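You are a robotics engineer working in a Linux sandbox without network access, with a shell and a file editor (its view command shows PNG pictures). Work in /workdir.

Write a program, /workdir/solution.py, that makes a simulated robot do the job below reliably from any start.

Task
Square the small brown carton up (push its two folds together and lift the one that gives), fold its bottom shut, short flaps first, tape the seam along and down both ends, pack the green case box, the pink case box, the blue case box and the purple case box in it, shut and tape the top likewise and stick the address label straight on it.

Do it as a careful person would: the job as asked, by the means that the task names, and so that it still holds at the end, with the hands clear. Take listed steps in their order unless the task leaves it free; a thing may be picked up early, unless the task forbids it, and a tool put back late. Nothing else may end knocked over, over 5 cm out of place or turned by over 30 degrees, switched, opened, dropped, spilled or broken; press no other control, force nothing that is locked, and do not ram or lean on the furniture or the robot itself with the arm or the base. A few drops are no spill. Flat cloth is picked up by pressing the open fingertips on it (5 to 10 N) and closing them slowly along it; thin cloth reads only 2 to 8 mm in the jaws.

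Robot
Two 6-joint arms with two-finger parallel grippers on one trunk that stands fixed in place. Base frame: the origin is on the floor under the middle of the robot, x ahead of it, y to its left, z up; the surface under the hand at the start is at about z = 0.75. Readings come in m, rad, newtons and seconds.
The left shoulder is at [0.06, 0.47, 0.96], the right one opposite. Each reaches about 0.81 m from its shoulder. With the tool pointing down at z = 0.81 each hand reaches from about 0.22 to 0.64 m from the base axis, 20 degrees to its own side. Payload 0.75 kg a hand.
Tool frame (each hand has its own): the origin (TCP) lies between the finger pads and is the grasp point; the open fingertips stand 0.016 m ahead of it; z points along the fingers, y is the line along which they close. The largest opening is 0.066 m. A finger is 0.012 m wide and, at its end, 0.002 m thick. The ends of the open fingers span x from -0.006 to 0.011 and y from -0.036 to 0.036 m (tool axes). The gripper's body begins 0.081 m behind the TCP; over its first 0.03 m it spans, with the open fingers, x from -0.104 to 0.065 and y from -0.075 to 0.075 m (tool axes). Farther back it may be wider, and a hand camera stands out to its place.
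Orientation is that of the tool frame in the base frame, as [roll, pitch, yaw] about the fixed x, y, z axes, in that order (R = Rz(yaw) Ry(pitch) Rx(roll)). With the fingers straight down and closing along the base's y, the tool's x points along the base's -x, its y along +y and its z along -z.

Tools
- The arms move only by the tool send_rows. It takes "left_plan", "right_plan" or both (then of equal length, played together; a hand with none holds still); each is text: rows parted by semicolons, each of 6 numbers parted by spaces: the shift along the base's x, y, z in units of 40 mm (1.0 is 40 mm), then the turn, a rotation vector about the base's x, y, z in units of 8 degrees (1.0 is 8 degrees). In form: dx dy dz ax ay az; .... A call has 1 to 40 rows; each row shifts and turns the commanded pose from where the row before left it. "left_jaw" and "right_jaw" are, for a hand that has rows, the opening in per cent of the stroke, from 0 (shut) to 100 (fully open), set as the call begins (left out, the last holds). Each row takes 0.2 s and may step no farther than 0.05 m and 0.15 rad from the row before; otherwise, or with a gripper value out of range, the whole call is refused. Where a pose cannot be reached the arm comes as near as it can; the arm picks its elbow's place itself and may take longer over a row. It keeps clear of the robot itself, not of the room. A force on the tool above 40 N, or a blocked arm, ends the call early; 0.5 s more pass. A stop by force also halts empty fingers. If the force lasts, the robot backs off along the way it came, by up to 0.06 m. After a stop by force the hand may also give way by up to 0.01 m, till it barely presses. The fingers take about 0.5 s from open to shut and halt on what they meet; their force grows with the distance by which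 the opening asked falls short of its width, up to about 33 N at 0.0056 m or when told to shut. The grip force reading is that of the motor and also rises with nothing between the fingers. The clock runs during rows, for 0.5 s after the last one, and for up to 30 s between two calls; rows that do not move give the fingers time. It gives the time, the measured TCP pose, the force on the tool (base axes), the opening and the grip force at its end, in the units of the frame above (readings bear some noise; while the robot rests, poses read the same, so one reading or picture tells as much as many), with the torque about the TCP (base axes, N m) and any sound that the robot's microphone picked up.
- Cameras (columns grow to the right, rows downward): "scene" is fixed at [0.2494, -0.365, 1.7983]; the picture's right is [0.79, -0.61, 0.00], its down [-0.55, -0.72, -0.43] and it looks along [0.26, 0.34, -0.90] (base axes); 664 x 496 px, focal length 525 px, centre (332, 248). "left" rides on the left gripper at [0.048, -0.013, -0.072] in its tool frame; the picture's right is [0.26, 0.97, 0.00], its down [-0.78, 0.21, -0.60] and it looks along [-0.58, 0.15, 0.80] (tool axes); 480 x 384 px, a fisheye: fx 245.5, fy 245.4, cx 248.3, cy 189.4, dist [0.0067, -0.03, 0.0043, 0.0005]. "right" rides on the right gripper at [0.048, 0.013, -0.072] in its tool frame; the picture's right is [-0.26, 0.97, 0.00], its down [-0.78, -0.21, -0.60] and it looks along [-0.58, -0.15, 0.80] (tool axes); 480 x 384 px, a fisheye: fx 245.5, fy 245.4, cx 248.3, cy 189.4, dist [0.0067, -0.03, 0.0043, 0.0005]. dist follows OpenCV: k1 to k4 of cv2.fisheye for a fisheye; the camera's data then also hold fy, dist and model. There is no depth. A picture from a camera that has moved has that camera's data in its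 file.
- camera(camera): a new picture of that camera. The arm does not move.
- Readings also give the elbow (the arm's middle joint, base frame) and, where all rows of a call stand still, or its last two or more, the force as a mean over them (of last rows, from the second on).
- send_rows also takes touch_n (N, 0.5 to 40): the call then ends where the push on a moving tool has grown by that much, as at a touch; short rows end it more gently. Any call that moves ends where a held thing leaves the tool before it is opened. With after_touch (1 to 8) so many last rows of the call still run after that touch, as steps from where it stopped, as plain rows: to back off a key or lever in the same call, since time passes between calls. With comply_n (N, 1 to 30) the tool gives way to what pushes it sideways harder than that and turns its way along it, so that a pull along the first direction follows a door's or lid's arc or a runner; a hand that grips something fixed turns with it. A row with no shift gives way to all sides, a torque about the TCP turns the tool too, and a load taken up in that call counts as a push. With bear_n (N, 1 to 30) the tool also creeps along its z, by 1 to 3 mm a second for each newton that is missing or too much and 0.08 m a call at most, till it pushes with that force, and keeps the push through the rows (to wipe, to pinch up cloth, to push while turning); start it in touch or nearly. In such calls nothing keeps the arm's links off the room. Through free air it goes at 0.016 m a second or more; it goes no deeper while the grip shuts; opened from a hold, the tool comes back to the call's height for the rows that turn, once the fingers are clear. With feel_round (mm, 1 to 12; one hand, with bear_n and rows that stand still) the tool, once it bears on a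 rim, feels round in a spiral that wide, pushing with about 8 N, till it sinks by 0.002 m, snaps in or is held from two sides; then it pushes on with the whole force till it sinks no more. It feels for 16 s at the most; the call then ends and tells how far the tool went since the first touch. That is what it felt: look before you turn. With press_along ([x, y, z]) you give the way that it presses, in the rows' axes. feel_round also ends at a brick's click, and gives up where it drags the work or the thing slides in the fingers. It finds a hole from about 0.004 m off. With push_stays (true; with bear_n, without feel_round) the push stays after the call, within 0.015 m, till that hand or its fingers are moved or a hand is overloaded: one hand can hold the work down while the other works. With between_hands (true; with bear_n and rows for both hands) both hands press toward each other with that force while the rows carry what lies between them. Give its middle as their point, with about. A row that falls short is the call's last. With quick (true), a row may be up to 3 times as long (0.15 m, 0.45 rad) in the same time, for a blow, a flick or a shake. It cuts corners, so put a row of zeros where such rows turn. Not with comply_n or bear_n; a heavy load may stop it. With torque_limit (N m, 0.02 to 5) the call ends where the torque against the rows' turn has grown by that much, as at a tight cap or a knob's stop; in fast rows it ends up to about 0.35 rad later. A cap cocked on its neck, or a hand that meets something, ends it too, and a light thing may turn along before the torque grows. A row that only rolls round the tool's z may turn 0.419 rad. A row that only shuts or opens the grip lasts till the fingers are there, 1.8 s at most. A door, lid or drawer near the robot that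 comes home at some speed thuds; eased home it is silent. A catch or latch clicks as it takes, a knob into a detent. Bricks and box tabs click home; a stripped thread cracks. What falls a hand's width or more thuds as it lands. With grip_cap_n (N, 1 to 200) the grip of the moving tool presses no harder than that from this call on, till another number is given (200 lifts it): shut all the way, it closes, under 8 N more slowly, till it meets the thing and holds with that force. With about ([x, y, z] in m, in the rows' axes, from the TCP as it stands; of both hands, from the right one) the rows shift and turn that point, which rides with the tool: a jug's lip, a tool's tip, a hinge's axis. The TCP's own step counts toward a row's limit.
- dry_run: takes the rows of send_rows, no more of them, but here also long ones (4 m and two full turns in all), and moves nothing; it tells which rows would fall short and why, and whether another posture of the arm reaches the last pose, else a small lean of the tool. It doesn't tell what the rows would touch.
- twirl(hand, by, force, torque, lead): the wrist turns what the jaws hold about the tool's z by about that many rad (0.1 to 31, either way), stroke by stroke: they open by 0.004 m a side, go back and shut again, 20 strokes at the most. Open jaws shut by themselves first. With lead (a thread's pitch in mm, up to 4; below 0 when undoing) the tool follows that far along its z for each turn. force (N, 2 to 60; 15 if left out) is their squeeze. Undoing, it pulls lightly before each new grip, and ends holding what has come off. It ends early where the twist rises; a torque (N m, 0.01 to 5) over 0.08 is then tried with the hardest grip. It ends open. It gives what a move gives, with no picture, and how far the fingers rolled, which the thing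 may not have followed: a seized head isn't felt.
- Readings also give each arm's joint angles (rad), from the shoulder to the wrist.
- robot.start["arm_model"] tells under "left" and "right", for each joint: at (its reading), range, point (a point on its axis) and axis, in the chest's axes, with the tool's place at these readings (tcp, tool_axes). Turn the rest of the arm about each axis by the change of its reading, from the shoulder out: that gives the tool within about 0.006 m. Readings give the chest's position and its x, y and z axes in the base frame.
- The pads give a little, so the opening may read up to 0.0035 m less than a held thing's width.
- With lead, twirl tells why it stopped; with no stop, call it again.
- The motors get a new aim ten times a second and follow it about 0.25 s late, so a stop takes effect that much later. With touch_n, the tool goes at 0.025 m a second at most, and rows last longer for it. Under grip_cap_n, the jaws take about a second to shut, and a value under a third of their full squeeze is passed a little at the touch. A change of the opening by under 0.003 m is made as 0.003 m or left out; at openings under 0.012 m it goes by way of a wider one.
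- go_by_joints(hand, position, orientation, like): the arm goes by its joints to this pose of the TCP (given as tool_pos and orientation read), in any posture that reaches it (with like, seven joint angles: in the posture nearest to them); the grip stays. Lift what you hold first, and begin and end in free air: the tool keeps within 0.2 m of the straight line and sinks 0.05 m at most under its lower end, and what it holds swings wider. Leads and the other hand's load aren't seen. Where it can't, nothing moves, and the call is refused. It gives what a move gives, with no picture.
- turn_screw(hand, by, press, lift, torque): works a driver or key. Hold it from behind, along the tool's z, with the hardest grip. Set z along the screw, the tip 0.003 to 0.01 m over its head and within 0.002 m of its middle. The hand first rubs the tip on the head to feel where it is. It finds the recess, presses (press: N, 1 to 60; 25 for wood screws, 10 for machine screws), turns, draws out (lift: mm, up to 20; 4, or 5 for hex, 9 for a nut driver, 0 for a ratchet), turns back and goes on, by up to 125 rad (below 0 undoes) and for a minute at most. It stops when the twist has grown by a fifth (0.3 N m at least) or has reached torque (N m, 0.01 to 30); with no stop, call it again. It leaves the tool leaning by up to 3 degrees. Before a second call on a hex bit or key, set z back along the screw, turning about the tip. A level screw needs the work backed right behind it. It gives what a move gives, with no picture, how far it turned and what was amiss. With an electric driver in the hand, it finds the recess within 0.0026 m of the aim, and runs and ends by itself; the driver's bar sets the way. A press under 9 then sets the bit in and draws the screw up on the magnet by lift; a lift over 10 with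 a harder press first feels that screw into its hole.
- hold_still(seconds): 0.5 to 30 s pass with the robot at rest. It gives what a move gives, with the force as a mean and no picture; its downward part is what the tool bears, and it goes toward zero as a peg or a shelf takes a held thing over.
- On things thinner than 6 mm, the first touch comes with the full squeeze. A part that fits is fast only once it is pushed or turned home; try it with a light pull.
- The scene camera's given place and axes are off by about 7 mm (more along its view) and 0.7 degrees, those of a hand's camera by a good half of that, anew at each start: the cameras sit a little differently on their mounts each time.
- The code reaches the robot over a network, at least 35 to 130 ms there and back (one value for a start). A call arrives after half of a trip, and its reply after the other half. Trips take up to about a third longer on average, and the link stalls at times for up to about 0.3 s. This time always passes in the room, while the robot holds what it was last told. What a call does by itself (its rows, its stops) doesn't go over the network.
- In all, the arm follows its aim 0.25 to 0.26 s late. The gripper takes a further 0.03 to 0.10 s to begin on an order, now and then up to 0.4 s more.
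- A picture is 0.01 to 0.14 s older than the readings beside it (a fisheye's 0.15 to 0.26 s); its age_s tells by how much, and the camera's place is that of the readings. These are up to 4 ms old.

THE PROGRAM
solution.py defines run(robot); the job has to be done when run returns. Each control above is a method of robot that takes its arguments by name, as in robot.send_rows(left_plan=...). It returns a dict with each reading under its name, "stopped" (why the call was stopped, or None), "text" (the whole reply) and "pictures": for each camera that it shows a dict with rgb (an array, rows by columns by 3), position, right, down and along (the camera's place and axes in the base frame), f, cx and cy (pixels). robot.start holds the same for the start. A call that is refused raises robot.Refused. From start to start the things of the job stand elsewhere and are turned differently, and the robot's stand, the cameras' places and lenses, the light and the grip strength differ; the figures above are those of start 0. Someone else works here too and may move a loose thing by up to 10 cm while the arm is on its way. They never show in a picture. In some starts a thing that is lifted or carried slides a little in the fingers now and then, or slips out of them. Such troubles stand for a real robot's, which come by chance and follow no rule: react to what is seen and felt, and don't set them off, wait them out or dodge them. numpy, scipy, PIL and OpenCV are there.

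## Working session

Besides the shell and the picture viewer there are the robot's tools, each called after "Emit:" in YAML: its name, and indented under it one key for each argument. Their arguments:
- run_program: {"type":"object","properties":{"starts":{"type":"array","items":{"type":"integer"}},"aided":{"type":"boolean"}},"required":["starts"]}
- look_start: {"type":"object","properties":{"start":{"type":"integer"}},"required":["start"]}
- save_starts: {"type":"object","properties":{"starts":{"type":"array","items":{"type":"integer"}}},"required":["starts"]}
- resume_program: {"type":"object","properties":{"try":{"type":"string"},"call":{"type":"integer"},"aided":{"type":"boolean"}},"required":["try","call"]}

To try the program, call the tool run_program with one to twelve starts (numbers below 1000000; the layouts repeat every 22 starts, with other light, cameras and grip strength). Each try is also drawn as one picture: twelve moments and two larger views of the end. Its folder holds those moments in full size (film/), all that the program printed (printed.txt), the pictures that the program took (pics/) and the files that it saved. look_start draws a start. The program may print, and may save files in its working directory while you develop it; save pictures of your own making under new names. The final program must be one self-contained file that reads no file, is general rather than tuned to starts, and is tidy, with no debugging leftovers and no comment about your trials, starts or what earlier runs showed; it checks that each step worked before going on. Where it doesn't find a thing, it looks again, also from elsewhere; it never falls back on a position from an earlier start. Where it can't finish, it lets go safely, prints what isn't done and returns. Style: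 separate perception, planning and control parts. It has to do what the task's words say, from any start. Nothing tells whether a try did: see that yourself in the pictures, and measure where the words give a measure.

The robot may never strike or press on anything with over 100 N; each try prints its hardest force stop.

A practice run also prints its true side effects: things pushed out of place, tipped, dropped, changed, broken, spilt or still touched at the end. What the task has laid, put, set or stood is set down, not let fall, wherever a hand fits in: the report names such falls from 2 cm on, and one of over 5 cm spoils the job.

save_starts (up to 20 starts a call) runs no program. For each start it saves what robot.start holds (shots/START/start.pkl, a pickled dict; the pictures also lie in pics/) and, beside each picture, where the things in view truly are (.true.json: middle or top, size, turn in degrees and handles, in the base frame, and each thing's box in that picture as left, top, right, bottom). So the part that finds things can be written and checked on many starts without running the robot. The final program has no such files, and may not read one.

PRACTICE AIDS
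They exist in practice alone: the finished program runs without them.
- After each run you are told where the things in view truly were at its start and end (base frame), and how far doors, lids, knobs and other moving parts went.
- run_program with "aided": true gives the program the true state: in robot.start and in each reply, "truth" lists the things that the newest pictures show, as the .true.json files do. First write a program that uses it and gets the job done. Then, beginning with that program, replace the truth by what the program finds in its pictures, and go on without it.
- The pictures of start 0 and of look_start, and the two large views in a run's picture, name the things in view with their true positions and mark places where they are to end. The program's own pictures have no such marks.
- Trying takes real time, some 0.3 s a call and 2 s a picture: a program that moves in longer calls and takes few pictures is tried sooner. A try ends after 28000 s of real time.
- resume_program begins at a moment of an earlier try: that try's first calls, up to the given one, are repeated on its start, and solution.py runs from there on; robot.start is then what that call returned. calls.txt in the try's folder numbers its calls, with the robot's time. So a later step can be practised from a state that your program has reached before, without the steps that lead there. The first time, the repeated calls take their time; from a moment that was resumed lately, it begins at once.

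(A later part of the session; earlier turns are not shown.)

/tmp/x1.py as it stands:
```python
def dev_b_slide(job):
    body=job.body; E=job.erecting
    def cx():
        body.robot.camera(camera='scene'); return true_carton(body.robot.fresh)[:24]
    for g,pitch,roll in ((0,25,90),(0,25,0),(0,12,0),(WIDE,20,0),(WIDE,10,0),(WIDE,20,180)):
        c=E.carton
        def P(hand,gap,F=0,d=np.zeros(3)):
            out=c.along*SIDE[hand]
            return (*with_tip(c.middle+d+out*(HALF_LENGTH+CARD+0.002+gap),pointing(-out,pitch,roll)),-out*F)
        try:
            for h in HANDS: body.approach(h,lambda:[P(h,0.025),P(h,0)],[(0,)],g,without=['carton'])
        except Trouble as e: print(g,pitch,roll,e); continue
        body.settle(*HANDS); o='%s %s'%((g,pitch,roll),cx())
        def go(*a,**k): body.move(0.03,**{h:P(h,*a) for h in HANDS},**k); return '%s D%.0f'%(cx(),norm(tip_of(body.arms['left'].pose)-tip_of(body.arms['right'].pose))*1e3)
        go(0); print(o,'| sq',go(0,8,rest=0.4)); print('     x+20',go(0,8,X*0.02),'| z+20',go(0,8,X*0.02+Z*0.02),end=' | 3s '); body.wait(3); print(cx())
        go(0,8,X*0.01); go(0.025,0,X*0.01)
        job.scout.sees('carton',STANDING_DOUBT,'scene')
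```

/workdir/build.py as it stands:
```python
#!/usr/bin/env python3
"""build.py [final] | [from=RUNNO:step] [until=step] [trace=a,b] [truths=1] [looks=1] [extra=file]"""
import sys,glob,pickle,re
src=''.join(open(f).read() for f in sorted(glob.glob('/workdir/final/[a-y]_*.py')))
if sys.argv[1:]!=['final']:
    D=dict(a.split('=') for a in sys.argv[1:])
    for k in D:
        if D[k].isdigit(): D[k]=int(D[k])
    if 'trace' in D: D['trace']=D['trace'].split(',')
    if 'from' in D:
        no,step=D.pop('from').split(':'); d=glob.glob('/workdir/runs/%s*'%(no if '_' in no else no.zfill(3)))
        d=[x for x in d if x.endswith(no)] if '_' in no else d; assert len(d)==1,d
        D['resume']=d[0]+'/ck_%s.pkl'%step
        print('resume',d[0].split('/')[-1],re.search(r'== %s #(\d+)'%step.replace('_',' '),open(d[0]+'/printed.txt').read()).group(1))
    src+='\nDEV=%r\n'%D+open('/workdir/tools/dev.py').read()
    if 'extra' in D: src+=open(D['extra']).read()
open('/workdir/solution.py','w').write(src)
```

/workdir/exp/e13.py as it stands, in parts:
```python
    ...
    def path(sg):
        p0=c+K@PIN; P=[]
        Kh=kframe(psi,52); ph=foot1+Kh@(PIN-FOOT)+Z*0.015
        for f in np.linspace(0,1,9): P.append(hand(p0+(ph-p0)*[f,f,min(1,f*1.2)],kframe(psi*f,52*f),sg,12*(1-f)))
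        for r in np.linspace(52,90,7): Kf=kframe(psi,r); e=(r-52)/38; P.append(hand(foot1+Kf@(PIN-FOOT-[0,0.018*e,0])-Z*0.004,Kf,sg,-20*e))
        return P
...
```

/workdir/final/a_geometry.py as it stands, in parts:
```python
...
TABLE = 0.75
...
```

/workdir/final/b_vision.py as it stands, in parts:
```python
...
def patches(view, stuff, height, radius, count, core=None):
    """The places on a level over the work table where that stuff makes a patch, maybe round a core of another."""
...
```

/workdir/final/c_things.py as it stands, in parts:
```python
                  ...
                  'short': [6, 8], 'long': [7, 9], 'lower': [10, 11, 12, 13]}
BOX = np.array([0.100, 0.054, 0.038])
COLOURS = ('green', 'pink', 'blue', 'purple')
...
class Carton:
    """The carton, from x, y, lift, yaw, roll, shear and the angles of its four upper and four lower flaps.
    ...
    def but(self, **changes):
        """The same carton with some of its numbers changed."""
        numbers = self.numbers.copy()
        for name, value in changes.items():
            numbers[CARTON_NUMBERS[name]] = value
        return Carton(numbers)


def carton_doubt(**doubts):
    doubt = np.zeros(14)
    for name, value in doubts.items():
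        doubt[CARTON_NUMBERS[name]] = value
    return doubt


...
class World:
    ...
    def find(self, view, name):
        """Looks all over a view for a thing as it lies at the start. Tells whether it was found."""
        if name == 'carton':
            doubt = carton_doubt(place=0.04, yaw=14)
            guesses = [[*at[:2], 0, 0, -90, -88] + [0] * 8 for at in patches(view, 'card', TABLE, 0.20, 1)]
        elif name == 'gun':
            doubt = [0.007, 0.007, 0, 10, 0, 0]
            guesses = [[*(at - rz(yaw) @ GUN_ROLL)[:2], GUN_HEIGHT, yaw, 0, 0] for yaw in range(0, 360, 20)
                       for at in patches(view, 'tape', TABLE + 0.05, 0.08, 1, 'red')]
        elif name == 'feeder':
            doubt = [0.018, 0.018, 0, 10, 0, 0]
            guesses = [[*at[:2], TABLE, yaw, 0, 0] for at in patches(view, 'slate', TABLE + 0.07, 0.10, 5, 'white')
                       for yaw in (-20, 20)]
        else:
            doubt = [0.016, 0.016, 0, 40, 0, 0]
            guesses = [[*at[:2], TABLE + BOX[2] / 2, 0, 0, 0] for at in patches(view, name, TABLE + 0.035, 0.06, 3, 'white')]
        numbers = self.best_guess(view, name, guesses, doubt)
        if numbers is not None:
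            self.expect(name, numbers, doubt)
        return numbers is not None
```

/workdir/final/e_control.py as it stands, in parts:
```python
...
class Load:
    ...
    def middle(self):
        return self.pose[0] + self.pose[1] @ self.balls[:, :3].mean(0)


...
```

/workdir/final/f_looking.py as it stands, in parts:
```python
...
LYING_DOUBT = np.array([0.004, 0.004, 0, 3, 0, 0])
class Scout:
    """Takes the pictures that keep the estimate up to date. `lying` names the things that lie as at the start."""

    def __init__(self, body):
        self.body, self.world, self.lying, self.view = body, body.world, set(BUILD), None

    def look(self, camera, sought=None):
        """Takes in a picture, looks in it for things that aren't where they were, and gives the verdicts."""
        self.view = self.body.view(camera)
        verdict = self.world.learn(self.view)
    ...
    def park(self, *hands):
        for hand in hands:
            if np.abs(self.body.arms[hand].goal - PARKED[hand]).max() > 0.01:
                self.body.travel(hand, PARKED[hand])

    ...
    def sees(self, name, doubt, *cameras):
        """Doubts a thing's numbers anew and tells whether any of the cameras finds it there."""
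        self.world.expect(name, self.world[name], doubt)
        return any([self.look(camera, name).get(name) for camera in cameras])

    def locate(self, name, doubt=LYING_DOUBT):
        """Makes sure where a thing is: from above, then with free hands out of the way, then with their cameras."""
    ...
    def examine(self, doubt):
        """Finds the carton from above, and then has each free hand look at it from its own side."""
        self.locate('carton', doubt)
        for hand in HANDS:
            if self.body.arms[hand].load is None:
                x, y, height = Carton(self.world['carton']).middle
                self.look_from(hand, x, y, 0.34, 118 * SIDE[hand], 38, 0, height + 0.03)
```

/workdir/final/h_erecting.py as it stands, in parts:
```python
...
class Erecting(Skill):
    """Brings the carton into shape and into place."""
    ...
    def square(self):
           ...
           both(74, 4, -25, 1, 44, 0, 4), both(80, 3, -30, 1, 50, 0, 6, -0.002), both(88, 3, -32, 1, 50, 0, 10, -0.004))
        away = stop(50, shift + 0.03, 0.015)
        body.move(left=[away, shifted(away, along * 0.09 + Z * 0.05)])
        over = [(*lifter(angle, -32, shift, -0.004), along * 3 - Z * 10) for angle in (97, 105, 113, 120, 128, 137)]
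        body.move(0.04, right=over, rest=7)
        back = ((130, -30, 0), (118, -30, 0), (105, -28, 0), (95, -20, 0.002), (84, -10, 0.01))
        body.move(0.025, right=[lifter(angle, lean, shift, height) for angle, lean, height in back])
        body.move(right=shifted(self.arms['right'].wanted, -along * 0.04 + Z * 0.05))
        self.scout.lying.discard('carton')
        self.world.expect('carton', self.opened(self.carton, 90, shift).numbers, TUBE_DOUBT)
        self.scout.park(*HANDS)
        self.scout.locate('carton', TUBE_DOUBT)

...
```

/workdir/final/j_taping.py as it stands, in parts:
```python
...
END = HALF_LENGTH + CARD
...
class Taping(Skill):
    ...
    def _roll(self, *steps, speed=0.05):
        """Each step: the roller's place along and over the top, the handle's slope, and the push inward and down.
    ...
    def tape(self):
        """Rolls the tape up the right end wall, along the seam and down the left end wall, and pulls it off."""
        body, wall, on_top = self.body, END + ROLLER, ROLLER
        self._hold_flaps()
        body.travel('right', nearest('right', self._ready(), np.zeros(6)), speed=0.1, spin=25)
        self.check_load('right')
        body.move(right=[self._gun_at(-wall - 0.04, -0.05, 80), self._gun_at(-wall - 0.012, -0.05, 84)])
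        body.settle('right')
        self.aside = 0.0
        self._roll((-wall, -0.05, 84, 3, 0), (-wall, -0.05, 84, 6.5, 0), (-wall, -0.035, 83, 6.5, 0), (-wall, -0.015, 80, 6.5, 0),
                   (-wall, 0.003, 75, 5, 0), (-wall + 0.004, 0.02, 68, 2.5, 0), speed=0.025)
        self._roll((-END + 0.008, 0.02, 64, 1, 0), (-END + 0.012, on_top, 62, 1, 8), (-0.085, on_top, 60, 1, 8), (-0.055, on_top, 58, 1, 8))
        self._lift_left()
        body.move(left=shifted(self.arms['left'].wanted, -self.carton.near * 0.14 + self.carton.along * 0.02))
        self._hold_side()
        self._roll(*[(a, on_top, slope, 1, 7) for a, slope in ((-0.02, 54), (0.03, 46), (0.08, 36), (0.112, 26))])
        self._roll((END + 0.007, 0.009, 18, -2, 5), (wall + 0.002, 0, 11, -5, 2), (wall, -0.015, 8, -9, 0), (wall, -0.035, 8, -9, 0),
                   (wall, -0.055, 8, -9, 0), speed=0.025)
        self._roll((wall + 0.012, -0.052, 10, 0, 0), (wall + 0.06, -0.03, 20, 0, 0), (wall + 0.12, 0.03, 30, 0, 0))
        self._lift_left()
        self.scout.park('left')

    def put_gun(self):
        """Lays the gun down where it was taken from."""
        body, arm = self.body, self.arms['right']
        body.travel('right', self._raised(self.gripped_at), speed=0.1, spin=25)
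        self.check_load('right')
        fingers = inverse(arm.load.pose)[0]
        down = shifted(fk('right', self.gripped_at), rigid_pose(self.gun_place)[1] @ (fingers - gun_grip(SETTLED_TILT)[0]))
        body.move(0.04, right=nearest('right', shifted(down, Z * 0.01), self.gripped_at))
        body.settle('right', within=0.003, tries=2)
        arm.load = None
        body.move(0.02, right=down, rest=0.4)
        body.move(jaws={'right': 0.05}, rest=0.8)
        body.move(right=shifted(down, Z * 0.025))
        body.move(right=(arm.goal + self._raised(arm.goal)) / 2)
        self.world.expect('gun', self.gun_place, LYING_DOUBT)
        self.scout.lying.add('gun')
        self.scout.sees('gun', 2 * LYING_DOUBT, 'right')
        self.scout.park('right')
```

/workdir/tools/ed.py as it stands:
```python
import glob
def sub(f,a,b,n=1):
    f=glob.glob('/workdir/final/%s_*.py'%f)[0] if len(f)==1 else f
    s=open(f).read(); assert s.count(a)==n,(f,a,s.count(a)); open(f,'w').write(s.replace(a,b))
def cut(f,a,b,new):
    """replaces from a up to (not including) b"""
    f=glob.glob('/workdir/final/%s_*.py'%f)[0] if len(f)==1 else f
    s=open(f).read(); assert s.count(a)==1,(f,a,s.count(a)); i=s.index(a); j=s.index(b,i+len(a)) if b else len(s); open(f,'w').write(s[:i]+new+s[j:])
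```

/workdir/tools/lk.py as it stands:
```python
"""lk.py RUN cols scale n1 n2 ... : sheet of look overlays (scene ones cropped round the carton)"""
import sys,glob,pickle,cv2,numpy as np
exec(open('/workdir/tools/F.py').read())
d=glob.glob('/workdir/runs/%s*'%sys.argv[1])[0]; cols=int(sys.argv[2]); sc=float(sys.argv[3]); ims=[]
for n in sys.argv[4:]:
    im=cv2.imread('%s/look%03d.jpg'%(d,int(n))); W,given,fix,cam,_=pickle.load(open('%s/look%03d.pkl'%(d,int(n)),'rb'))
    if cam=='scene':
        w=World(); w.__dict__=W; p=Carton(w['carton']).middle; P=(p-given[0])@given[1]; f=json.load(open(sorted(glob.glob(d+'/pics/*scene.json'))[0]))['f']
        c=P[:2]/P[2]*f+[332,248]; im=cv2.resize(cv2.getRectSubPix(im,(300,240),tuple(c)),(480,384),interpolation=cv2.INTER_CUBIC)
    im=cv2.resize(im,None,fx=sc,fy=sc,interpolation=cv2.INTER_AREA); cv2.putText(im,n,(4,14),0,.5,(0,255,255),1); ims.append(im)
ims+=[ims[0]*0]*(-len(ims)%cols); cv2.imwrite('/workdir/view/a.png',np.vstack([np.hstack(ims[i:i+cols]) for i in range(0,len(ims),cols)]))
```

Emit:
resume_program:
  try: "073_start1"
  call: 329
  aided: true

```text
start 1: the program ran to its end; ended at 653 s after 70 calls; force stops 0; side effects: order gun is still touched; picture: runs/075_start1/film.png
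truly, at the start (base frame, m): green case box middle [0.346, 0.102, 0.769], turned -41.0 degrees; small brown carton inside top [0.435, -0.085, 0.838], turned -90.0 degrees; pink case box middle [0.376, 0.24, 0.769], turned 170.0 degrees; blue case box middle [0.487, 0.139, 0.769], turned 90.0 degrees; purple case box middle [0.692, -0.273, 0.769], turned -83.0 degrees; address label middle [0.625, 0.16, 0.825], turned -90.0 degrees; small brown carton back bottom flap middle [0.386, -0.255, 0.762], turned to 0.0 degrees (shut 90.0, open 0.0); small brown carton front bottom flap middle [0.386, -0.085, 0.752], turned to 0.0 degrees (shut 90.0, open 0.0); small brown carton back wall middle [0.48, -0.255, 0.762], turned to 178.0 degrees (shut 90.0, open 0.0); small brown carton left bottom flap middle [0.39, -0.05, 0.759], turned to 0.0 degrees (shut 90.0, open 0.0); small brown carton left wall middle [0.48, -0.05, 0.759], turned to 2.0 degrees (shut 90.0, open 0.0); small brown carton back top flap middle [0.574, -0.255, 0.762], turned to 0.0 degrees (shut 90.0, open 0.0); small brown carton front top flap middle [0.574, -0.085, 0.752], turned to 0.0 degrees (shut 90.0, open 0.0); small brown carton left top flap middle [0.57, -0.05, 0.759], turned to 0.0 degrees (shut 90.0, open 0.0); red tape gun middle [0.499, -0.503, 0.779], turned 5.0 degrees; label feeder middle [0.651, 0.16, 0.787], turned -90.0 degrees
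truly, at the end (base frame, m): small brown carton middle [0.378, -0.224, 0.886], turned -33.0 degrees; green case box middle [0.414, 0.566, 0.769], turned 14.0 degrees; small brown carton inside top [0.426, -0.151, 0.931], turned -33.0 degrees; pink case box middle [0.412, 0.434, 0.769], turned 174.0 degrees; blue case box middle [0.534, 0.434, 0.769], turned 176.0 degrees; purple case box middle [0.536, 0.562, 0.769], turned -170.0 degrees; address label middle [0.625, 0.16, 0.825], turned -90.0 degrees; red tape gun middle [0.138, 0.035, 1.084], turned -34.0 degrees; small brown carton left wall middle [0.327, -0.086, 0.886], turned to 87.7 degrees (shut 90.0, open 0.0); small brown carton left bottom flap middle [0.362, -0.111, 0.933], turned to 90.0 degrees (shut 90.0, open 0.0); small brown carton left top flap middle [0.327, -0.086, 0.797], turned to 0.0 degrees (shut 90.0, open 0.0); small brown carton front bottom flap middle [0.402, -0.188, 0.937], turned to 90.2 degrees (shut 90.0, open 0.0); small brown carton back bottom flap middle [0.456, -0.119, 0.937], turned to 90.3 degrees (shut 90.0, open 0.0)
truly, parts that move: small brown carton back bottom flap turns from 90 (shut) to 0 (open) degrees: 0 at the start, 0 to 90.3 on the way, 90.3 at the end; small brown carton front bottom flap turns from 90 (shut) to 0 (open) degrees: 0 at the start, 0 to 90.3 on the way, 90.2 at the end; small brown carton back wall turns from 90 (shut) to 0 (open) degrees: 178 at the start, 92.3 to 178 on the way, 92.3 at the end; small brown carton left bottom flap turns from 90 (shut) to 0 (open) degrees: 0 at the start, 0 to 90 on the way, 90 at the end; small brown carton left wall turns from 90 (shut) to 0 (open) degrees: 2 at the start, 2 to 87.7 on the way, 87.7 at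 the end; small brown carton back top flap turns from 90 (shut) to 0 (open) degrees: 0 at the start, -0.6 to 0.3 on the way, -0.6 at the end; small brown carton front top flap turns from 90 (shut) to 0 (open) degrees: 0 at the start, 0 to 0.8 on the way, 0.7 at the end; small brown carton left top flap turns from 90 (shut) to 0 (open) degrees: 0 at the start, 0 to 0 on the way, 0 at the end
#341 (-135 -50 84 3 0) kin -132 1 -51 > a-137 n1 h-51 al82 roll1 |C 429 -152 y56 fl 90 90 ? ? rip
#343 (-135 -50 84 6 0) kin -118 -1 -51 > a-137 n0 h-54 al79 roll1 |C 429 -152 y56 fl 90 90 ? ? 
#345 (-135 -35 83 6 0) kin -113 1 -40 > a-135 n1 h-45 al80 roll1 |C 426 -150 y56 fl 90 90 ? ? 
#347 (-135 -15 80 6 0) kin -111 -0 -22 > a-139 n-1 h-27 al77 roll1 |C 424 -149 y56 fl 90 90 ? ? rip
#349 (-135 3 75 5 0) kin -115 -4 -1 > a-135 n-4 h0 al70 roll-0 |C 430 -152 y56 fl 90 90 ? 0 
#351 (-131 20 68 2 0) kin -117 -1 15 > a-117 n-12 h13 al70 roll-3 |C 430 -152 y56 fl 90 90 ? 0 
#353 (-115 20 64 1 0) kin -109 1 16 > a-110 n-11 h13 al65 roll-3 |C 430 -152 y56 fl 90 90 ? 0 
#355 (-112 12 62 1 8) kin -103 0 14 > a-104 n-11 h10 al61 roll-3 |C 430 -152 y56 fl 90 90 ? 0 rip
#357 (-85 12 60 1 8) kin -79 1 12 > a-84 n-6 h11 al58 roll-2 |C 430 -152 y56 fl 90 90 ? 0 rip
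#359 (-55 12 58 1 8) kin -46 1 10 > a-55 n-3 h11 al55 roll-1 |C 430 -152 y56 fl 90 90 ? 0 rip
#371 (-20 12 54 1 7) kin -11 0 8 > a-22 n-1 h10 al50 roll-0 |C 430 -152 y56 fl 90 90 ? 0 rip
#373 (30 12 46 1 7) kin 38 4 3 > a22 n-0 h10 al40 roll-0 |C 430 -152 y56 fl 90 90 ? 0 rip
#375 (80 12 36 1 7) kin 86 -1 -1 > a71 n-2 h9 al30 roll-0 |C 430 -152 y56 fl 90 90 ? 0 rip, rip
#377 (112 12 26 1 7) kin 119 0 -4 > a105 n0 h11 al20 roll0 |C 430 -152 y56 fl 90 90 ? 0 rip
#379 (130 9 18 -2 5) kin 131 2 -5 > a119 n1 h10 al13 roll-0 |C 430 -152 y56 fl 90 90 ? 0 
#381 (137 0 11 -5 2) kin 129 0 1 > a121 n1 h11 al7 roll-0 |C 430 -152 y56 fl 90 90 ? 0 
#383 (135 -15 8 -9 0) kin 119 -0 1 > a113 n-2 h11 al2 roll0 |C 430 -152 y56 fl 90 90 ? 0 
#385 (135 -35 8 -9 0) kin 119 -3 -9 > a110 n-4 h11 al-2 roll1 |C 430 -152 y56 fl 90 90 ? 0 
#387 (135 -55 8 -9 0) kin 120 -4 -20 > a110 n6 h13 al-8 roll9 |C 430 -152 y56 fl 90 90 ? 0 
#389 (147 -52 10 0 0) kin 150 0 -46 > a149 n3 h-59 al15 roll-3 |C 429 -153 y56 fl 90 90 ? -1 
#391 (195 -30 20 0 0) kin 194 1 -31 > a196 n5 h-42 al24 roll-2 |C 429 -153 y56 fl 90 90 ? -1 
#393 (255 30 30 0 0) kin 253 2 33 > a256 n6 h22 al34 roll-2 |C 429 -153 y56 fl 90 90 ? -1 snap
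    est [ 433 -155  886] yaw 56.3 roll 0 sh -2.3 up [90 90 90 90]
    tru [ 428 -152  886] yaw 56.7 t [-0.  0. -1.] th [87.7] bot 90 90 ? 90 top 0 ? ? ?
== b tape #399 t653 cpu2
```

```bash
cd /workdir && python3 - <<'E'
import sys; sys.path.insert(0,'tools')
from ed import *
sub('j',"""        self._roll((END + 0.007, 0.009, 18, -2, 5), (wall + 0.002, 0, 11, -5, 2), (wall, -0.015, 8, -9, 0), (wall, -0.035, 8, -9, 0),
                   (wall, -0.055, 8, -9, 0), speed=0.025)
""","""        self._roll((wall, 0.010, 18, 0, 4), (wall + 0.011, 0.003, 12, 0, 1), (wall + 0.005, -0.006, 9, -2, 0),
                   *[(wall, height, 8, -9, 0) for height in (-0.008, -0.028, -0.048)], speed=0.025)
""")
sub('j',"(wall + 0.012, -0.052, 10, 0, 0)","(wall + 0.012, -0.046, 10, 0, 0)")
E
./build.py from=073:b_gun until=b_return extra=exp/x1.py trace=b\ back; ls runs/075_start1/pics | tail -3; cat tools/crop.py | head -12
```

```text
resume 073_start1 329
447_scene.png
452_scene.json
452_scene.png
# crop.py RUN cam x0 y0 x1 y1 zoom cols slice
import glob,sys; sys.path.insert(0,'/workdir/tools')
from PIL import Image
from sheet import sheet
a=sys.argv; fs=sorted(glob.glob('/workdir/runs/%s*/pics/*%s.png'%(a[1],a[2]))); fs=eval('fs[%s]'%a[9]) if ':' in a[9] else [fs[int(i)] for i in a[9].split(',')]
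B=tuple(map(int,a[3:7])); z=float(a[7])
sheet([Image.open(f).convert('RGB').crop(B).resize((int((B[2]-B[0])*z),int((B[3]-B[1])*z)),Image.BICUBIC) for f in fs],'/workdir/view/a.png',int(a[8]),1.0,[f.split('/')[-1][:-4] for f in fs])
```

Emit:
resume_program:
  try: "073_start1"
  call: 329
  aided: true

```text
start 1: the program ran to its end; ended at 846 s after 158 calls; force stops 0; side effects: none; picture: runs/076_start1/film.png
truly, at the start (base frame, m): green case box middle [0.346, 0.102, 0.769], turned -41.0 degrees; small brown carton inside top [0.435, -0.085, 0.838], turned -90.0 degrees; pink case box middle [0.376, 0.24, 0.769], turned 170.0 degrees; blue case box middle [0.487, 0.139, 0.769], turned 90.0 degrees; purple case box middle [0.692, -0.273, 0.769], turned -83.0 degrees; address label middle [0.625, 0.16, 0.825], turned -90.0 degrees; small brown carton back bottom flap middle [0.386, -0.255, 0.762], turned to 0.0 degrees (shut 90.0, open 0.0); small brown carton front bottom flap middle [0.386, -0.085, 0.752], turned to 0.0 degrees (shut 90.0, open 0.0); small brown carton back wall middle [0.48, -0.255, 0.762], turned to 178.0 degrees (shut 90.0, open 0.0); small brown carton left bottom flap middle [0.39, -0.05, 0.759], turned to 0.0 degrees (shut 90.0, open 0.0); small brown carton left wall middle [0.48, -0.05, 0.759], turned to 2.0 degrees (shut 90.0, open 0.0); small brown carton back top flap middle [0.574, -0.255, 0.762], turned to 0.0 degrees (shut 90.0, open 0.0); small brown carton front top flap middle [0.574, -0.085, 0.752], turned to 0.0 degrees (shut 90.0, open 0.0); small brown carton left top flap middle [0.57, -0.05, 0.759], turned to 0.0 degrees (shut 90.0, open 0.0); red tape gun middle [0.499, -0.503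, 0.779], turned 5.0 degrees; label feeder middle [0.651, 0.16, 0.787], turned -90.0 degrees
truly, at the end (base frame, m): small brown carton middle [0.344, 0.031, 0.886], turned -86.0 degrees; green case box middle [0.414, 0.566, 0.769], turned 14.0 degrees; small brown carton inside top [0.431, 0.037, 0.931], turned -86.0 degrees; pink case box middle [0.412, 0.434, 0.769], turned 174.0 degrees; blue case box middle [0.534, 0.434, 0.769], turned 176.0 degrees; purple case box middle [0.536, 0.562, 0.769], turned -170.0 degrees; address label middle [0.625, 0.16, 0.825], turned -90.0 degrees
truly, parts that move: small brown carton back bottom flap turns from 90 (shut) to 0 (open) degrees: 0 at the start, 0 to 90.3 on the way, 90.2 at the end; small brown carton front bottom flap turns from 90 (shut) to 0 (open) degrees: 0 at the start, 0 to 90.3 on the way, 90.2 at the end; small brown carton back wall turns from 90 (shut) to 0 (open) degrees: 178 at the start, 92.3 to 178 on the way, 92.3 at the end; small brown carton left bottom flap turns from 90 (shut) to 0 (open) degrees: 0 at the start, 0 to 90 on the way, 90 at the end; small brown carton left wall turns from 90 (shut) to 0 (open) degrees: 2 at the start, 2 to 87.7 on the way, 87.7 at the end; small brown carton back top flap turns from 90 (shut) to 0 (open) degrees: 0 at the start, 0 to 0.3 on the way, 0.3 at the end; small brown carton front top flap turns from 90 (shut) to 0 (open) degrees: 0 at the start, -1.7 to 0.7 on the way, -1 at the end; small brown carton left top flap turns from 90 (shut) to 0 (open) degrees: 0 at the start, 0 to 0 on the way, -0 at the end
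0 al57 roll-0 |C 430 -152 y56 fl 90 90 ? 0 rip
#371 (-20 12 54 1 7) kin -11 1 7 > a-20 n-1 h10 al51 roll0 |C 430 -152 y56 fl 90 90 ? 0 rip
#373 (30 12 46 1 7) kin 38 2 3 > a26 n0 h10 al41 roll0 |C 430 -152 y56 fl 90 90 ? 0 rip, rip
#375 (80 12 36 1 7) kin 85 1 -3 > a71 n-1 h10 al30 roll0 |C 430 -152 y56 fl 90 90 ? 0 rip
#377 (112 12 26 1 7) kin 118 -0 -4 > a106 n-0 h11 al20 roll-0 |C 430 -152 y56 fl 90 90 ? 0 rip
#379 (135 10 18 0 4) kin 140 2 -9 > a139 n8 h-10 al21 roll-0 |C 430 -152 y56 fl 90 90 ? 0 
#381 (146 3 12 0 1) kin 147 0 -2 > a146 n4 h-3 al14 roll-1 |C 430 -152 y56 fl 90 90 ? 0 
#383 (140 -6 9 -2 0) kin 136 -2 -4 > a135 n2 h-5 al10 roll-1 |C 430 -152 y56 fl 90 90 ? 0 
#385 (135 -8 8 -9 0) kin 134 -2 -4 > a136 n5 h-10 al11 roll-1 |C 430 -152 y56 fl 90 90 ? 0 rip
#387 (135 -28 8 -9 0) kin 133 -2 -22 > a135 n6 h-30 al12 roll-1 |C 431 -152 y56 fl 90 90 ? 0 rip
#389 (135 -48 8 -9 0) kin 133 -1 -42 > a136 n6 h-50 al12 roll-1 |C 431 -152 y56 fl 90 90 ? 0 rip
#391 (147 -46 10 0 0) kin 147 1 -46 > a150 n8 h-54 al14 roll-1 |C 431 -152 y56 fl 90 90 ? 0 
#393 (195 -30 20 0 0) kin 194 3 -31 > a199 n10 h-38 al24 roll-1 |C 431 -152 y56 fl 90 90 ? 0 
#395 (255 30 30 0 0) kin 254 -1 31 > a259 n8 h27 al33 roll0 |C 431 -152 y56 fl 90 90 ? 0 snap
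    est [ 433 -155  886] yaw 56.3 roll 0 sh -2.3 up [90 90 90 90]
    tru [ 429 -151  886] yaw 56.9 t [-0.  0. -1.] th [87.7] bot 90 90 ? 90 top -0 ? ? ?
== b tape #401 t655 cpu2
   #404 check_load:1367 |R tip 511 -536 901 e(-1 -1 -3) F(1 0 0) g22.0
   #406 put_gun:2073 |R tip 469 -527 768 e(4 -3 3) F(3 0 0) g22.0
   #407 put_gun:2074s |R tip 466 -526 764 e(1 -1 0) F(3 -2 1) g22.0
   #408 put_gun:2076 |R tip 468 -525 759 e(3 0 5) F(-10 0 16) g22.0
   #409 put_gun:2077 |R tip 467 -523 755 e(2 2 1) F(-6 1 6) g49.7
   #410 put_gun:2078 |R tip 462 -521 777 e(-3 3 -2) F(6 -1 -7) g49.7
   #411 put_gun:2079 |R tip 485 -528 846 e(-4 3 -3) F(8 -1 -3) g49.7
   #412 look right gun!
    est [ 433 -155  886] yaw 56.2 roll 0 sh -2.3 up [90 90 90 90]
    tru front [0.38, -0.223, 0.886] yaw 57.0 tilt 90 
== b back #414 t690 cpu2
   #438 look left gun! car!
   #456 look left gun! car!
   #459 look right pur! car! blu! pin! fee!
   #472 look left car!
FAILED b return #486 Trouble('the carton does not stay where it is put') slide:1728 < <lambda>:2110 < do:2124
   #486 
    est [400  30 886] yaw 0.0 roll 0 sh 0.2 up [90 90 90 90]
    tru front [0.344, 0.031, 0.886] yaw 4.0 tilt 90 
   box err gr 9 -3 -0 | pi 8 -3 -0 | bl 7 -4 -1 | pu 9 -3 -0
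```

```bash
cd /workdir && ls runs/076_start1/look*.jpg | tr '\n' ' ' | sed 's/runs\/076_start1\///g'; python3 tools/lk.py 076 4 0.6 412 417 421 425 435 438 441 453
```

```text
look335.jpg look412.jpg look415.jpg look418.jpg look421.jpg look435.jpg look438.jpg look441.jpg look453.jpg look456.jpg look459.jpg look469.jpg look472.jpg look475.jpg [ WARN:0@0.381] global loadsave.cpp:275 findDecoder imread_('/workdir/runs/076_start1/look417.jpg'): can't open/read file: check file path/integrity
Traceback (most recent call last):
  File "/workdir/tools/lk.py", line 6, in <module>
    im=cv2.imread('%s/look%03d.jpg'%(d,int(n))); W,given,fix,cam,_=pickle.load(open('%s/look%03d.pkl'%(d,int(n)),'rb'))
                                                                               ~~~~^^^^^^^^^^^^^^^^^^^^^^^^^^^^^^^^^^^
FileNotFoundError: [Errno 2] No such file or directory: '/workdir/runs/076_start1/look417.pkl'
```

```bash
cd /workdir && python3 tools/lk.py 076 3 0.8 412 415 418 435 438 441
```

```text
(no output)
```

View /workdir/view/a.png

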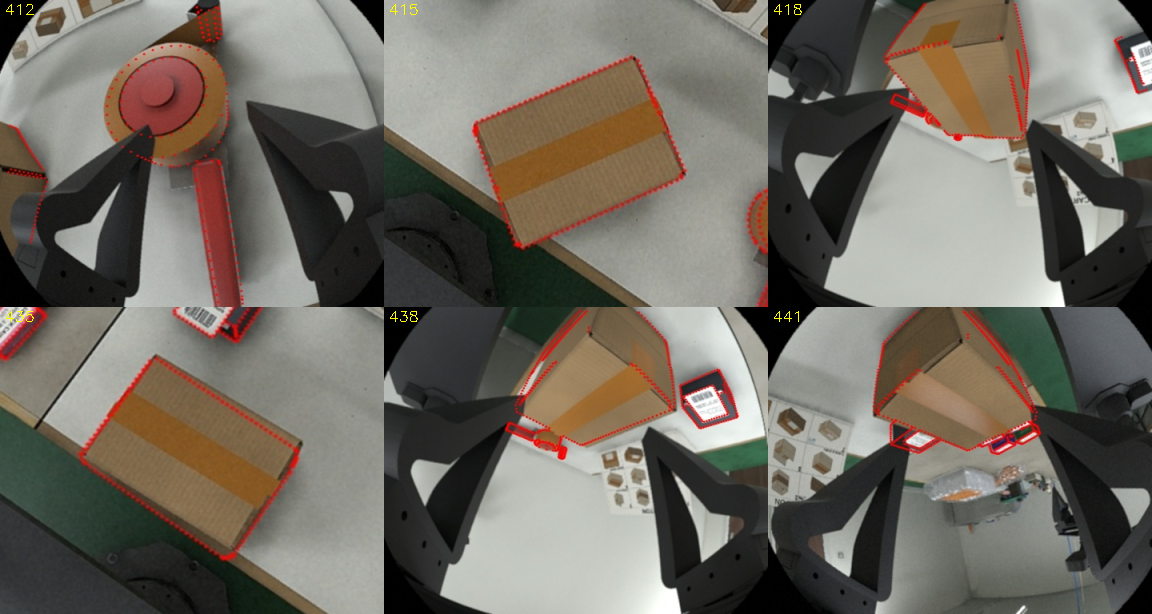

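```bash
cd /workdir && cat final/b_vision.py
```

```text
# ======================================================================================
# Perception: pictures, and edge models fitted to them
# ======================================================================================

# Hues as (log red/green, log blue/green) under white light.
HUES = {'card': (0.20, -0.275), 'tape': (0.40, -0.80), 'red': (0.95, -0.06), 'green': (-0.65, -0.39),
        'pink': (0.37, 0.21), 'blue': (-0.36, 0.64), 'purple': (0.40, 0.73)}


def ramp(x, low, high):
    return np.clip((x - low) / (high - low), 0, 1)


class View:
    """A picture with its lens and the camera's pose; `fix` (a turn and a shift) corrects that pose."""

    def __init__(self, picture, pose, white=None):
        self.rgb = np.asarray(picture['rgb'])
        self.given, self.fix = pose, np.zeros(6)
        self.focal = np.array([picture['f'], picture.get('fy', picture['f'])])
        self.middle = np.array([picture['cx'], picture['cy']]) - 0.5
        self.lens = np.array(picture['dist'], float) if picture.get('model') == 'fisheye' else None
        self.colour = cv2.GaussianBlur(self.rgb.astype(np.float32), (0, 0), 0.7) + 4
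        self.white, bright = self._white(white)
        self.hue = np.log(self.colour[..., ::2] / self.colour[..., 1:2]) - self.white
        self.light = self.colour.mean(2) / bright
        self.maps = {}

    def _white(self, white):
        """The hue of white (found among the lightest pixels unless it is given), and its brightness."""
        c = self.colour[::4, ::4].reshape(-1, 3)
        c = c[c.max(1) < 257]
        hue, dimmest = np.log(c[:, ::2] / c[:, 1:2]), c.min(1)
        if white is None:
            white = np.median(hue[dimmest >= np.percentile(dimmest, 94)], 0)
        grey = (np.linalg.norm(hue - white, axis=1) < 0.1) & (dimmest > 0.5 * np.percentile(dimmest, 97))
        return white, np.percentile(c[grey].mean(1), 75) if grey.sum() > 50 else 190.0

    def like(self, stuff):
        """For each pixel, from 0 to 1, how much it looks like that stuff."""
        if stuff not in self.maps:
            grey = 1 - ramp(np.linalg.norm(self.hue, axis=2), 0.16, 0.28)
            if stuff == 'dark':
                m = np.maximum(grey * (1 - ramp(self.light, 0.38, 0.50)), 1 - ramp(self.light, 0.10, 0.16))
            elif stuff == 'slate':
                m = grey * (1 - ramp(self.light, 0.55, 0.72))
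            elif stuff == 'white':
                m = grey * ramp(self.light, 0.60, 0.85)
            else:
                size = norm(HUES[stuff])
                a, b = unit(HUES[stuff])
                along = self.hue[..., 0] * a + self.hue[..., 1] * b
                across = np.abs(self.hue[..., 0] * b - self.hue[..., 1] * a) / np.maximum(along, 0.1)
                least = 0.62 if stuff == 'tape' else 0.45
                m = (ramp(along / size, least, least + 0.25) * (1 - ramp(across, 0.26, 0.42))
                     * ramp(self.light, 0.10, 0.18))
            self.maps[stuff] = m.astype(np.float32)
        return self.maps[stuff]

    def pose(self, fix=None):
        fix = self.fix if fix is None else fix
        return self.given[0] + fix[3:], turn(fix[:3]) @ self.given[1]

    def _bend(self, angle):
        k, a2 = self.lens, angle * angle
        return 1 + a2 * (k[0] + a2 * (k[1] + a2 * (k[2] + a2 * k[3])))

    def project(self, points, fix=None):
        place, axes = self.pose(fix)
        P = (np.asarray(points, float) - place) @ axes
        if self.lens is None:
            return P[..., :2] / np.maximum(P[..., 2:], 1e-6) * self.focal + self.middle
        r = np.maximum(np.hypot(P[..., 0], P[..., 1]), 1e-9)
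        angle = np.minimum(np.arctan2(r, P[..., 2]), 1.7)
        return P[..., :2] * (angle * self._bend(angle) / r)[..., None] * self.focal + self.middle

    def rays(self, pixels, fix=None):
        m = (np.asarray(pixels, float) - self.middle) / self.focal
        r = np.maximum(np.hypot(m[..., 0], m[..., 1]), 1e-9)
        angle = np.arctan(r) if self.lens is None else r
        if self.lens is not None:
            for _ in range(8):
                angle = np.minimum(r / self._bend(angle), 1.7)
        d = np.concatenate([m * (np.sin(angle) / r)[..., None], np.cos(angle)[..., None]], -1)
        return d @ self.pose(fix)[1].T

    def on_level(self, pixels, height):
        place, d = self.pose()[0], self.rays(pixels)
        return place + d * ((height - place[2]) / np.minimum(d[..., 2], -1e-3))[..., None]

    def shows(self, pixels, margin=4):
        rows, columns = self.light.shape
        inside = ((pixels > margin) & (pixels < [columns - 1 - margin, rows - 1 - margin])).all(-1)
        if self.lens is None:
            return inside
        return inside & (np.linalg.norm(pixels - self.middle, axis=-1) < 0.98 * self.focal[0])

    @staticmethod
    def read(image, pixels):
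        """The image's values at the pixels, between them where need be."""
        flat = np.asarray(pixels, np.float32).reshape(-1, 2)
        grid = np.resize(flat, (len(flat) // 1024 + 1, 1024, 2))
        values = cv2.remap(image, grid, None, cv2.INTER_LINEAR).reshape((-1,) + image.shape[2:])
        return values[:len(flat)].reshape(np.shape(pixels)[:-1] + image.shape[2:])


class Shape:
    """Flat panels, each a corner and two sides at right angles, with its stuff and thickness."""

    def __init__(self, panels, stuff, thick):
        self.panels, self.stuff, self.thick = np.asarray(panels, float), list(stuff), np.asarray(thick, float)
        normals = np.cross(self.panels[:, 1], self.panels[:, 2])
        self.normals = normals / np.linalg.norm(normals, axis=1, keepdims=True)

    @classmethod
    def joined(cls, shapes):
        return cls(np.concatenate([s.panels for s in shapes]), sum((s.stuff for s in shapes), []),
                   np.concatenate([s.thick for s in shapes]))

    @classmethod
    def block(cls, middle, size, stuff='', axes=np.eye(3)):
        sides = axes.T * np.array(size)[:, None]
        corner = np.array(middle) - sides.sum(0) / 2
        return cls([(corner + sides[k] * end, sides[k - 1], sides[k - 2]) for k in range(3) for end in (0, 1)],
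                   [stuff] * 6, [0] * 6)

    @classmethod
    def drum(cls, middle, radius, height, stuff, sides=14):
        """A cylinder about z, as a prism whose ends are each a fan of strips."""
        panels, half, radius = [], math.pi / sides * radius, radius * 0.993
        for k in range(sides):
            out, round_ = rz(360 * k / sides)[:, :2].T
            corner = np.array(middle) + out * radius - round_ * half - Z * height / 2
            panels.append((corner, 2 * half * round_, height * Z))
            if k < sides / 2:
                panels += [(corner + end * height * Z, 2 * half * round_, -2 * radius * out) for end in (0, 1)]
        return cls(panels, [stuff] * len(panels), [0] * len(panels))

    def placed(self, place, axes):
        panels = self.panels @ axes.T
        panels[:, 0] += place
        return Shape(panels, self.stuff, self.thick)

    def points(self, panel, where):
        p = self.panels[panel]
        return p[:, 0] + p[:, 1] * where[:, :1] + p[:, 2] * where[:, 1:]

    def cast(self, origin, rays):
        """For each ray the distance to the first panel that it meets, and which that is (-1: none)."""
        corner = self.panels[:, 0] - origin
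        slope = rays @ self.normals.T
        far = (corner * self.normals).sum(1) / np.where(np.abs(slope) < 1e-9, 1e-9, slope)
        hit = far > 0
        for side in (self.panels[:, 1], self.panels[:, 2]):
            share = (far * (rays @ side.T) - (corner * side).sum(1)) / (side * side).sum(1)
            hit &= (share >= 0) & (share <= 1)
        far = np.where(hit, far, np.inf)
        return far.min(1), np.where(hit.any(1), far.argmin(1), -1)

    def distance(self, points):
        """How far each point is from the nearest panel."""
        corner, square = self.panels[:, 0], 0.0
        for side in (self.panels[:, 1], self.panels[:, 2]):
            length = np.linalg.norm(side, axis=1)
            along = (points @ side.T - (corner * side).sum(1)) / length
            square = square + (along - np.clip(along, 0, length)) ** 2
        square = square + (points @ self.normals.T - (corner * self.normals).sum(1)) ** 2
        return (np.sqrt(square) - self.thick / 2).min(-1)

    def rims(self, spacing):
        """Points along the panels' edges: panel, place on it, and the edge's direction there."""
        lengths = np.linalg.norm(self.panels[:, 1:], axis=2).ravel()
        counts = np.maximum(1, np.round(lengths / spacing)).astype(int)
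        side = np.repeat(np.arange(len(counts)), counts)
        share = (np.arange(len(side)) - np.repeat(np.cumsum(counts) - counts, counts) + 0.5) / counts[side]
        side, share, end = np.tile(side, 2), np.tile(share, 2), np.repeat([0.0, 1.0], len(side))
        where = np.where(side[:, None] % 2, np.column_stack([end, share]), np.column_stack([share, end]))
        return side // 2, where, self.panels[side // 2, 1 + side % 2] / lengths[side, None]


class Edges:
    """The edges of a shape that a view should show, with the stuff on either side of them."""

    def __init__(self, view, shape, fix, spacing=0.008):
        place = view.pose(fix)[0]
        panel, where, along = shape.rims(spacing)
        points = shape.points(panel, where)
        far = np.linalg.norm(points - place, axis=1)
        keep = np.flatnonzero(view.shows(view.project(points, fix)))
        keep = keep[shape.cast(place, (points[keep] - place) / far[keep, None])[0] > far[keep] - 0.002]
        keep = keep[np.unique(np.round(points[keep] * 2000), axis=0, return_index=True)[1]]
        panel, where, points = panel[keep], where[keep], points[keep]
        pixels = view.project(points, fix)
        tangent = view.project(points + 0.001 * along[keep], fix) - pixels
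        across = tangent[:, ::-1] * [1, -1] / np.maximum(np.linalg.norm(tangent, axis=1, keepdims=True), 1e-9)
        rays = [view.rays(pixels + s * across, fix) for s in (-0.7, 0.7)]
        (far_a, a), (far_b, b) = [shape.cast(place, r) for r in rays]
        stuff = np.array(shape.stuff + [''])
        bent = np.abs((shape.normals[a] * shape.normals[b]).sum(1)) < 0.85
        apart = np.abs(np.minimum(far_a, 9) - np.minimum(far_b, 9)) > 0.015
        differ = stuff[a] != stuff[b]
        broad = [stuff[shape.cast(place, view.rays(pixels + s * across, fix))[1]] == stuff[side] for s, side in ((-3, a), (3, b))]
        keep = (differ | ((a != b) & (bent | apart))) & broad[0] & broad[1]
        outward = (rays[1] - rays[0]) * ((b < 0) * 1.0 - (a < 0))[:, None]
        lift = np.sign((outward * shape.normals[panel]).sum(1)) * shape.thick[panel] / 2
        self.view, self.panel, self.where, self.across = view, panel[keep], where[keep], across[keep]
        self.lift, self.sides, self.outline = lift[keep], (stuff[a][keep], stuff[b][keep]), differ[keep]

    def points(self, shape, first=0, chosen=slice(None)):
        """The edge points on that shape, whose panels are counted from `first` on."""
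        panel = self.panel[chosen] - first
        return shape.points(panel, self.where[chosen]) + shape.normals[panel] * self.lift[chosen, None]

    def search(self, pixels, reach):
        """Across each edge: how far off the picture's edge is, how clear it is, and whether an arm hides it."""
        view, steps = self.view, np.arange(-reach - 3, reach + 4)
        spots = pixels[:, None] + steps[None, :, None] * self.across[:, None]
        colour = np.log(view.read(view.colour, spots) + 10)
        change = np.linalg.norm(colour[:, 4:-2] - colour[:, 2:-4], axis=2)
        before, after = slice(1, -5), slice(5, -1)
        agrees = np.zeros(change.shape)
        for stuff in (set(self.sides[0]) | set(self.sides[1])) - {''}:
            like = view.read(view.like(stuff), spots)
            a, b = (self.sides[0] == stuff)[:, None], (self.sides[1] == stuff)[:, None]
            step = (like[:, before] - like[:, after]) * (a * 1.0 - b)
            agrees = np.maximum(agrees, np.where(a & b, like[:, before] * like[:, after], step))
        dark = view.read(view.like('dark'), spots)
        a, b = [~np.isin(side, ('dark', 'slate'))[:, None] for side in self.sides]
        hidden = np.maximum(dark[:, before] * a, dark[:, after] * b)
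        score = agrees * (1 - hidden) * change / (change + 0.15) * np.exp(-0.4 * (steps[3:-3] / reach) ** 2)
        row, best = np.arange(len(score)), score.argmax(1)
        for _ in range(3):
            best = np.clip(best, 1, score.shape[1] - 2)
            left, peak, right = [change[row, best + k] for k in (-1, 0, 1)]
            off = best - reach + np.clip(0.5 * (right - left) / np.maximum(2 * peak - left - right, 1e-6), -0.6, 0.6)
            best = best + np.argmax([left, peak, right], 0) - 1
        return off, ramp(score.max(1), 0.12, 0.35), hidden[:, reach] > 0.5


class Fit:
    """The numbers of some models and a view's fix, fitted to the edges in that view.

    `models` maps names to (build, numbers, indices of the free numbers). The unknowns are the fix and then each
    model's free numbers; `mean` and `covariance` tell what is known of them before, and `state` starts there."""

    def __init__(self, view, models, mean, covariance, reaches, start=None):
        self.view, self.models, self.mean, self.prior = view, models, mean, np.linalg.inv(covariance)
        self.state, self.nudge = (mean if start is None else start).copy(), 0.02 * np.sqrt(np.diag(covariance))
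        ends = 6 + np.cumsum([len(free) for _, _, free in models.values()])
        self.slots = {name: np.arange(end - len(models[name][2]), end) for name, end in zip(models, ends)}
        self.covariance, self.agreed, self.shown = covariance, dict.fromkeys(models, 0), dict.fromkeys(models, 0)
        for reach in reaches:
            self._improve(reach)

    def numbers(self, name, state=None):
        _, numbers, free = self.models[name]
        numbers = np.array(numbers, float)
        numbers[free] = (self.state if state is None else state)[self.slots[name]]
        return numbers

    def match(self, name):
        """The share of the thing's outline, as far as no arm hides it, that lies on an edge in the picture."""
        return self.agreed[name] / max(1, self.shown[name])

    def _improve(self, reach):
        view, fix = self.view, self.state[:6]
        shapes = {name: build(self.numbers(name)) for name, (build, _, _) in self.models.items()}
        whole = Shape.joined(list(shapes.values()))
        edges = Edges(view, whole, fix)
        if not len(edges.panel):
            return
        points = edges.points(whole)
        pixels = view.project(points, fix)
        off, clear, hidden = edges.search(pixels, reach)
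        slope, nudges, own, first = np.zeros((len(off), len(self.state))), np.diag(self.nudge), {}, 0
        for j in range(6):
            slope[:, j] = ((view.project(points, fix + nudges[j, :6]) - pixels) * edges.across).sum(1)
        for name, shape in shapes.items():
            mine = own[name] = (edges.panel >= first) & (edges.panel < first + len(shape.panels))
            for j in self.slots[name] if mine.any() else ():
                moved = edges.points(self.models[name][0](self.numbers(name, self.state + nudges[j])), first, mine)
                slope[mine, j] = ((view.project(moved, fix) - pixels[mine]) * edges.across[mine]).sum(1)
            first += len(shape.panels)
        slope /= self.nudge
        step, left = np.zeros(len(self.state)), off
        for width in np.array([0.6, 0.4, 0.28, 0.2, 0.2]) * max(reach, 4):
            weight = clear * np.where(edges.outline, 1, 0.35) / (1 + (left / width) ** 2) ** 2 / max(1.5, width) ** 2
            self.covariance = np.linalg.inv(slope.T @ (slope * weight[:, None]) + self.prior)
            step = self.covariance @ (slope.T @ (weight * off) + self.prior @ (self.mean - self.state))
            left = off - slope @ step
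        self.state += step
        good = (np.abs(left) < 1.6) & (clear > 0.3)
        for name, mine in own.items():
            self.agreed[name] = int((good & mine & edges.outline).sum())
            self.shown[name] = int(((good | ~hidden) & mine & edges.outline).sum())


def patches(view, stuff, height, radius, count, core=None):
    """The places on a level over the work table where that stuff makes a patch, maybe round a core of another."""
    cell = 0.005
    grid = np.stack(np.broadcast_arrays(*np.ix_(np.arange(0.1, 0.9, cell), np.arange(-0.9, 0.7, cell)), height), -1)
    pixels = view.project(grid)
    usable = view.shows(pixels) & (grid[..., 0] > 0.25)

    def spread(what, share):
        return cv2.GaussianBlur(view.read(view.like(what), pixels) * usable, (0, 0), share * radius / cell)

    score = spread(stuff, 0.55) - spread(stuff, 1.3)
    score *= (spread(core, 0.2) if core else 1) * (np.abs(grid[..., 0] - 0.53) < 0.25)
    found = []
    while len(found) < count and score.max() > 0.02:
        found.append(grid.reshape(-1, 3)[score.argmax()])
        score[np.linalg.norm(grid - found[-1], axis=2) < radius] = 0
    return found


def slide_to_fit(view, shape, middle, shift, swing, step=0.008):
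    """The level shift and the turn about `middle` that lay the shape's outline best on the picture."""
    edges, stuff = Edges(view, shape, view.fix, 0.014), shape.stuff[0]
    way = ((edges.sides[0] == stuff) & (edges.sides[1] == '')) * 1.0 - ((edges.sides[1] == stuff) & (edges.sides[0] == ''))
    if np.count_nonzero(way) < 6:
        return np.zeros(3)
    points = edges.points(shape)[way != 0]
    blur = 0.6 * step * view.focal[0] / norm(middle - view.pose()[0])
    image = cv2.GaussianBlur(view.like(stuff), (0, 0), blur)
    pixels, far = view.project(points), np.linalg.norm(points - view.pose()[0], axis=1, keepdims=True)
    out = (view.rays(pixels + 1.2 * blur * (edges.across * way[:, None])[way != 0]) - view.rays(pixels)) * far
    line = np.arange(-round(shift / step), round(shift / step) + 1) * step
    shifts = np.array([(a, b, 0) for a in line for b in line if math.hypot(a, b) <= shift + step / 2])
    turns = round(math.radians(swing) * np.linalg.norm((points - middle)[:, :2], axis=1).max() / step / 1.4)
    best, result = -1.0, np.zeros(3)
    for angle in np.arange(-turns, turns + 1) * swing / max(turns, 1):
        inner, outer = [view.read(image, view.project(middle + (points - middle + s * out) @ rz(angle).T + shifts[:, None]))
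                        for s in (-1, 1)]
        score = (inner - outer).mean(1) - 0.15 * np.linalg.norm(shifts, axis=1)
        if score.max() > best:
            best, result = score.max(), np.array([*shifts[score.argmax()][:2], angle])
    return result
```

```bash
cd /workdir
python3 - <<'E'
import sys; sys.path.insert(0,'tools')
from ed import *
sub('c','''        """Looks all over a view for a thing as it lies at the start. Tells whether it was found."""
        if name == 'carton':
            doubt = carton_doubt(place=0.04, yaw=14)
            guesses = [[*at[:2], 0, 0, -90, -88] + [0] * 8 for at in patches(view, 'card', TABLE, 0.20, 1)]
''','''        """Looks all over a view for a thing that lies on the table. Tells whether it was found."""
        if name == 'carton':
            last = Carton(self[name] if name in self else FLAT_CARTON)
            doubt = np.maximum(carton_doubt(place=0.04, yaw=14), self.doubt(name) if name in self else 0)
            guesses = [last.but(place=at[:2], yaw=last.yaw + swing).numbers for swing in (0, -50, 50)
                       for at in patches(view, 'card', last.middle[2], 0.20, 1)]
''')
sub('c',"BOX = np.array([0.100","FLAT_CARTON = [0, 0, 0, 0, -90, -88] + [0] * 8\nBOX = np.array([0.100")
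sub('h',"        self.scout.lying.discard('carton')\n","")
sub('f',"        self.locate('carton', doubt)\n","        self.locate('carton', np.maximum(doubt, carton_doubt(place=0.025, yaw=6)))\n")
sub('f',"`lying` names the things that lie as at the start.","`lying` names the things that lie on the table.")
sub('j',"""        self.scout.sees('gun', 2 * LYING_DOUBT, 'right')
        self.scout.park('right')
""","""        self.scout.park('right')
""")
E
cat > exp/x2.py <<'E'
_r0=Erecting.slide
def _s(self,w): self.scout.lying.add('carton'); return _r0(self,w)
Erecting.slide=_s
E
./build.py from=076:b_back until=flip extra=exp/x2.py trace=b\ return,flip truths=1
```

```text
resume 076_start1 414
```

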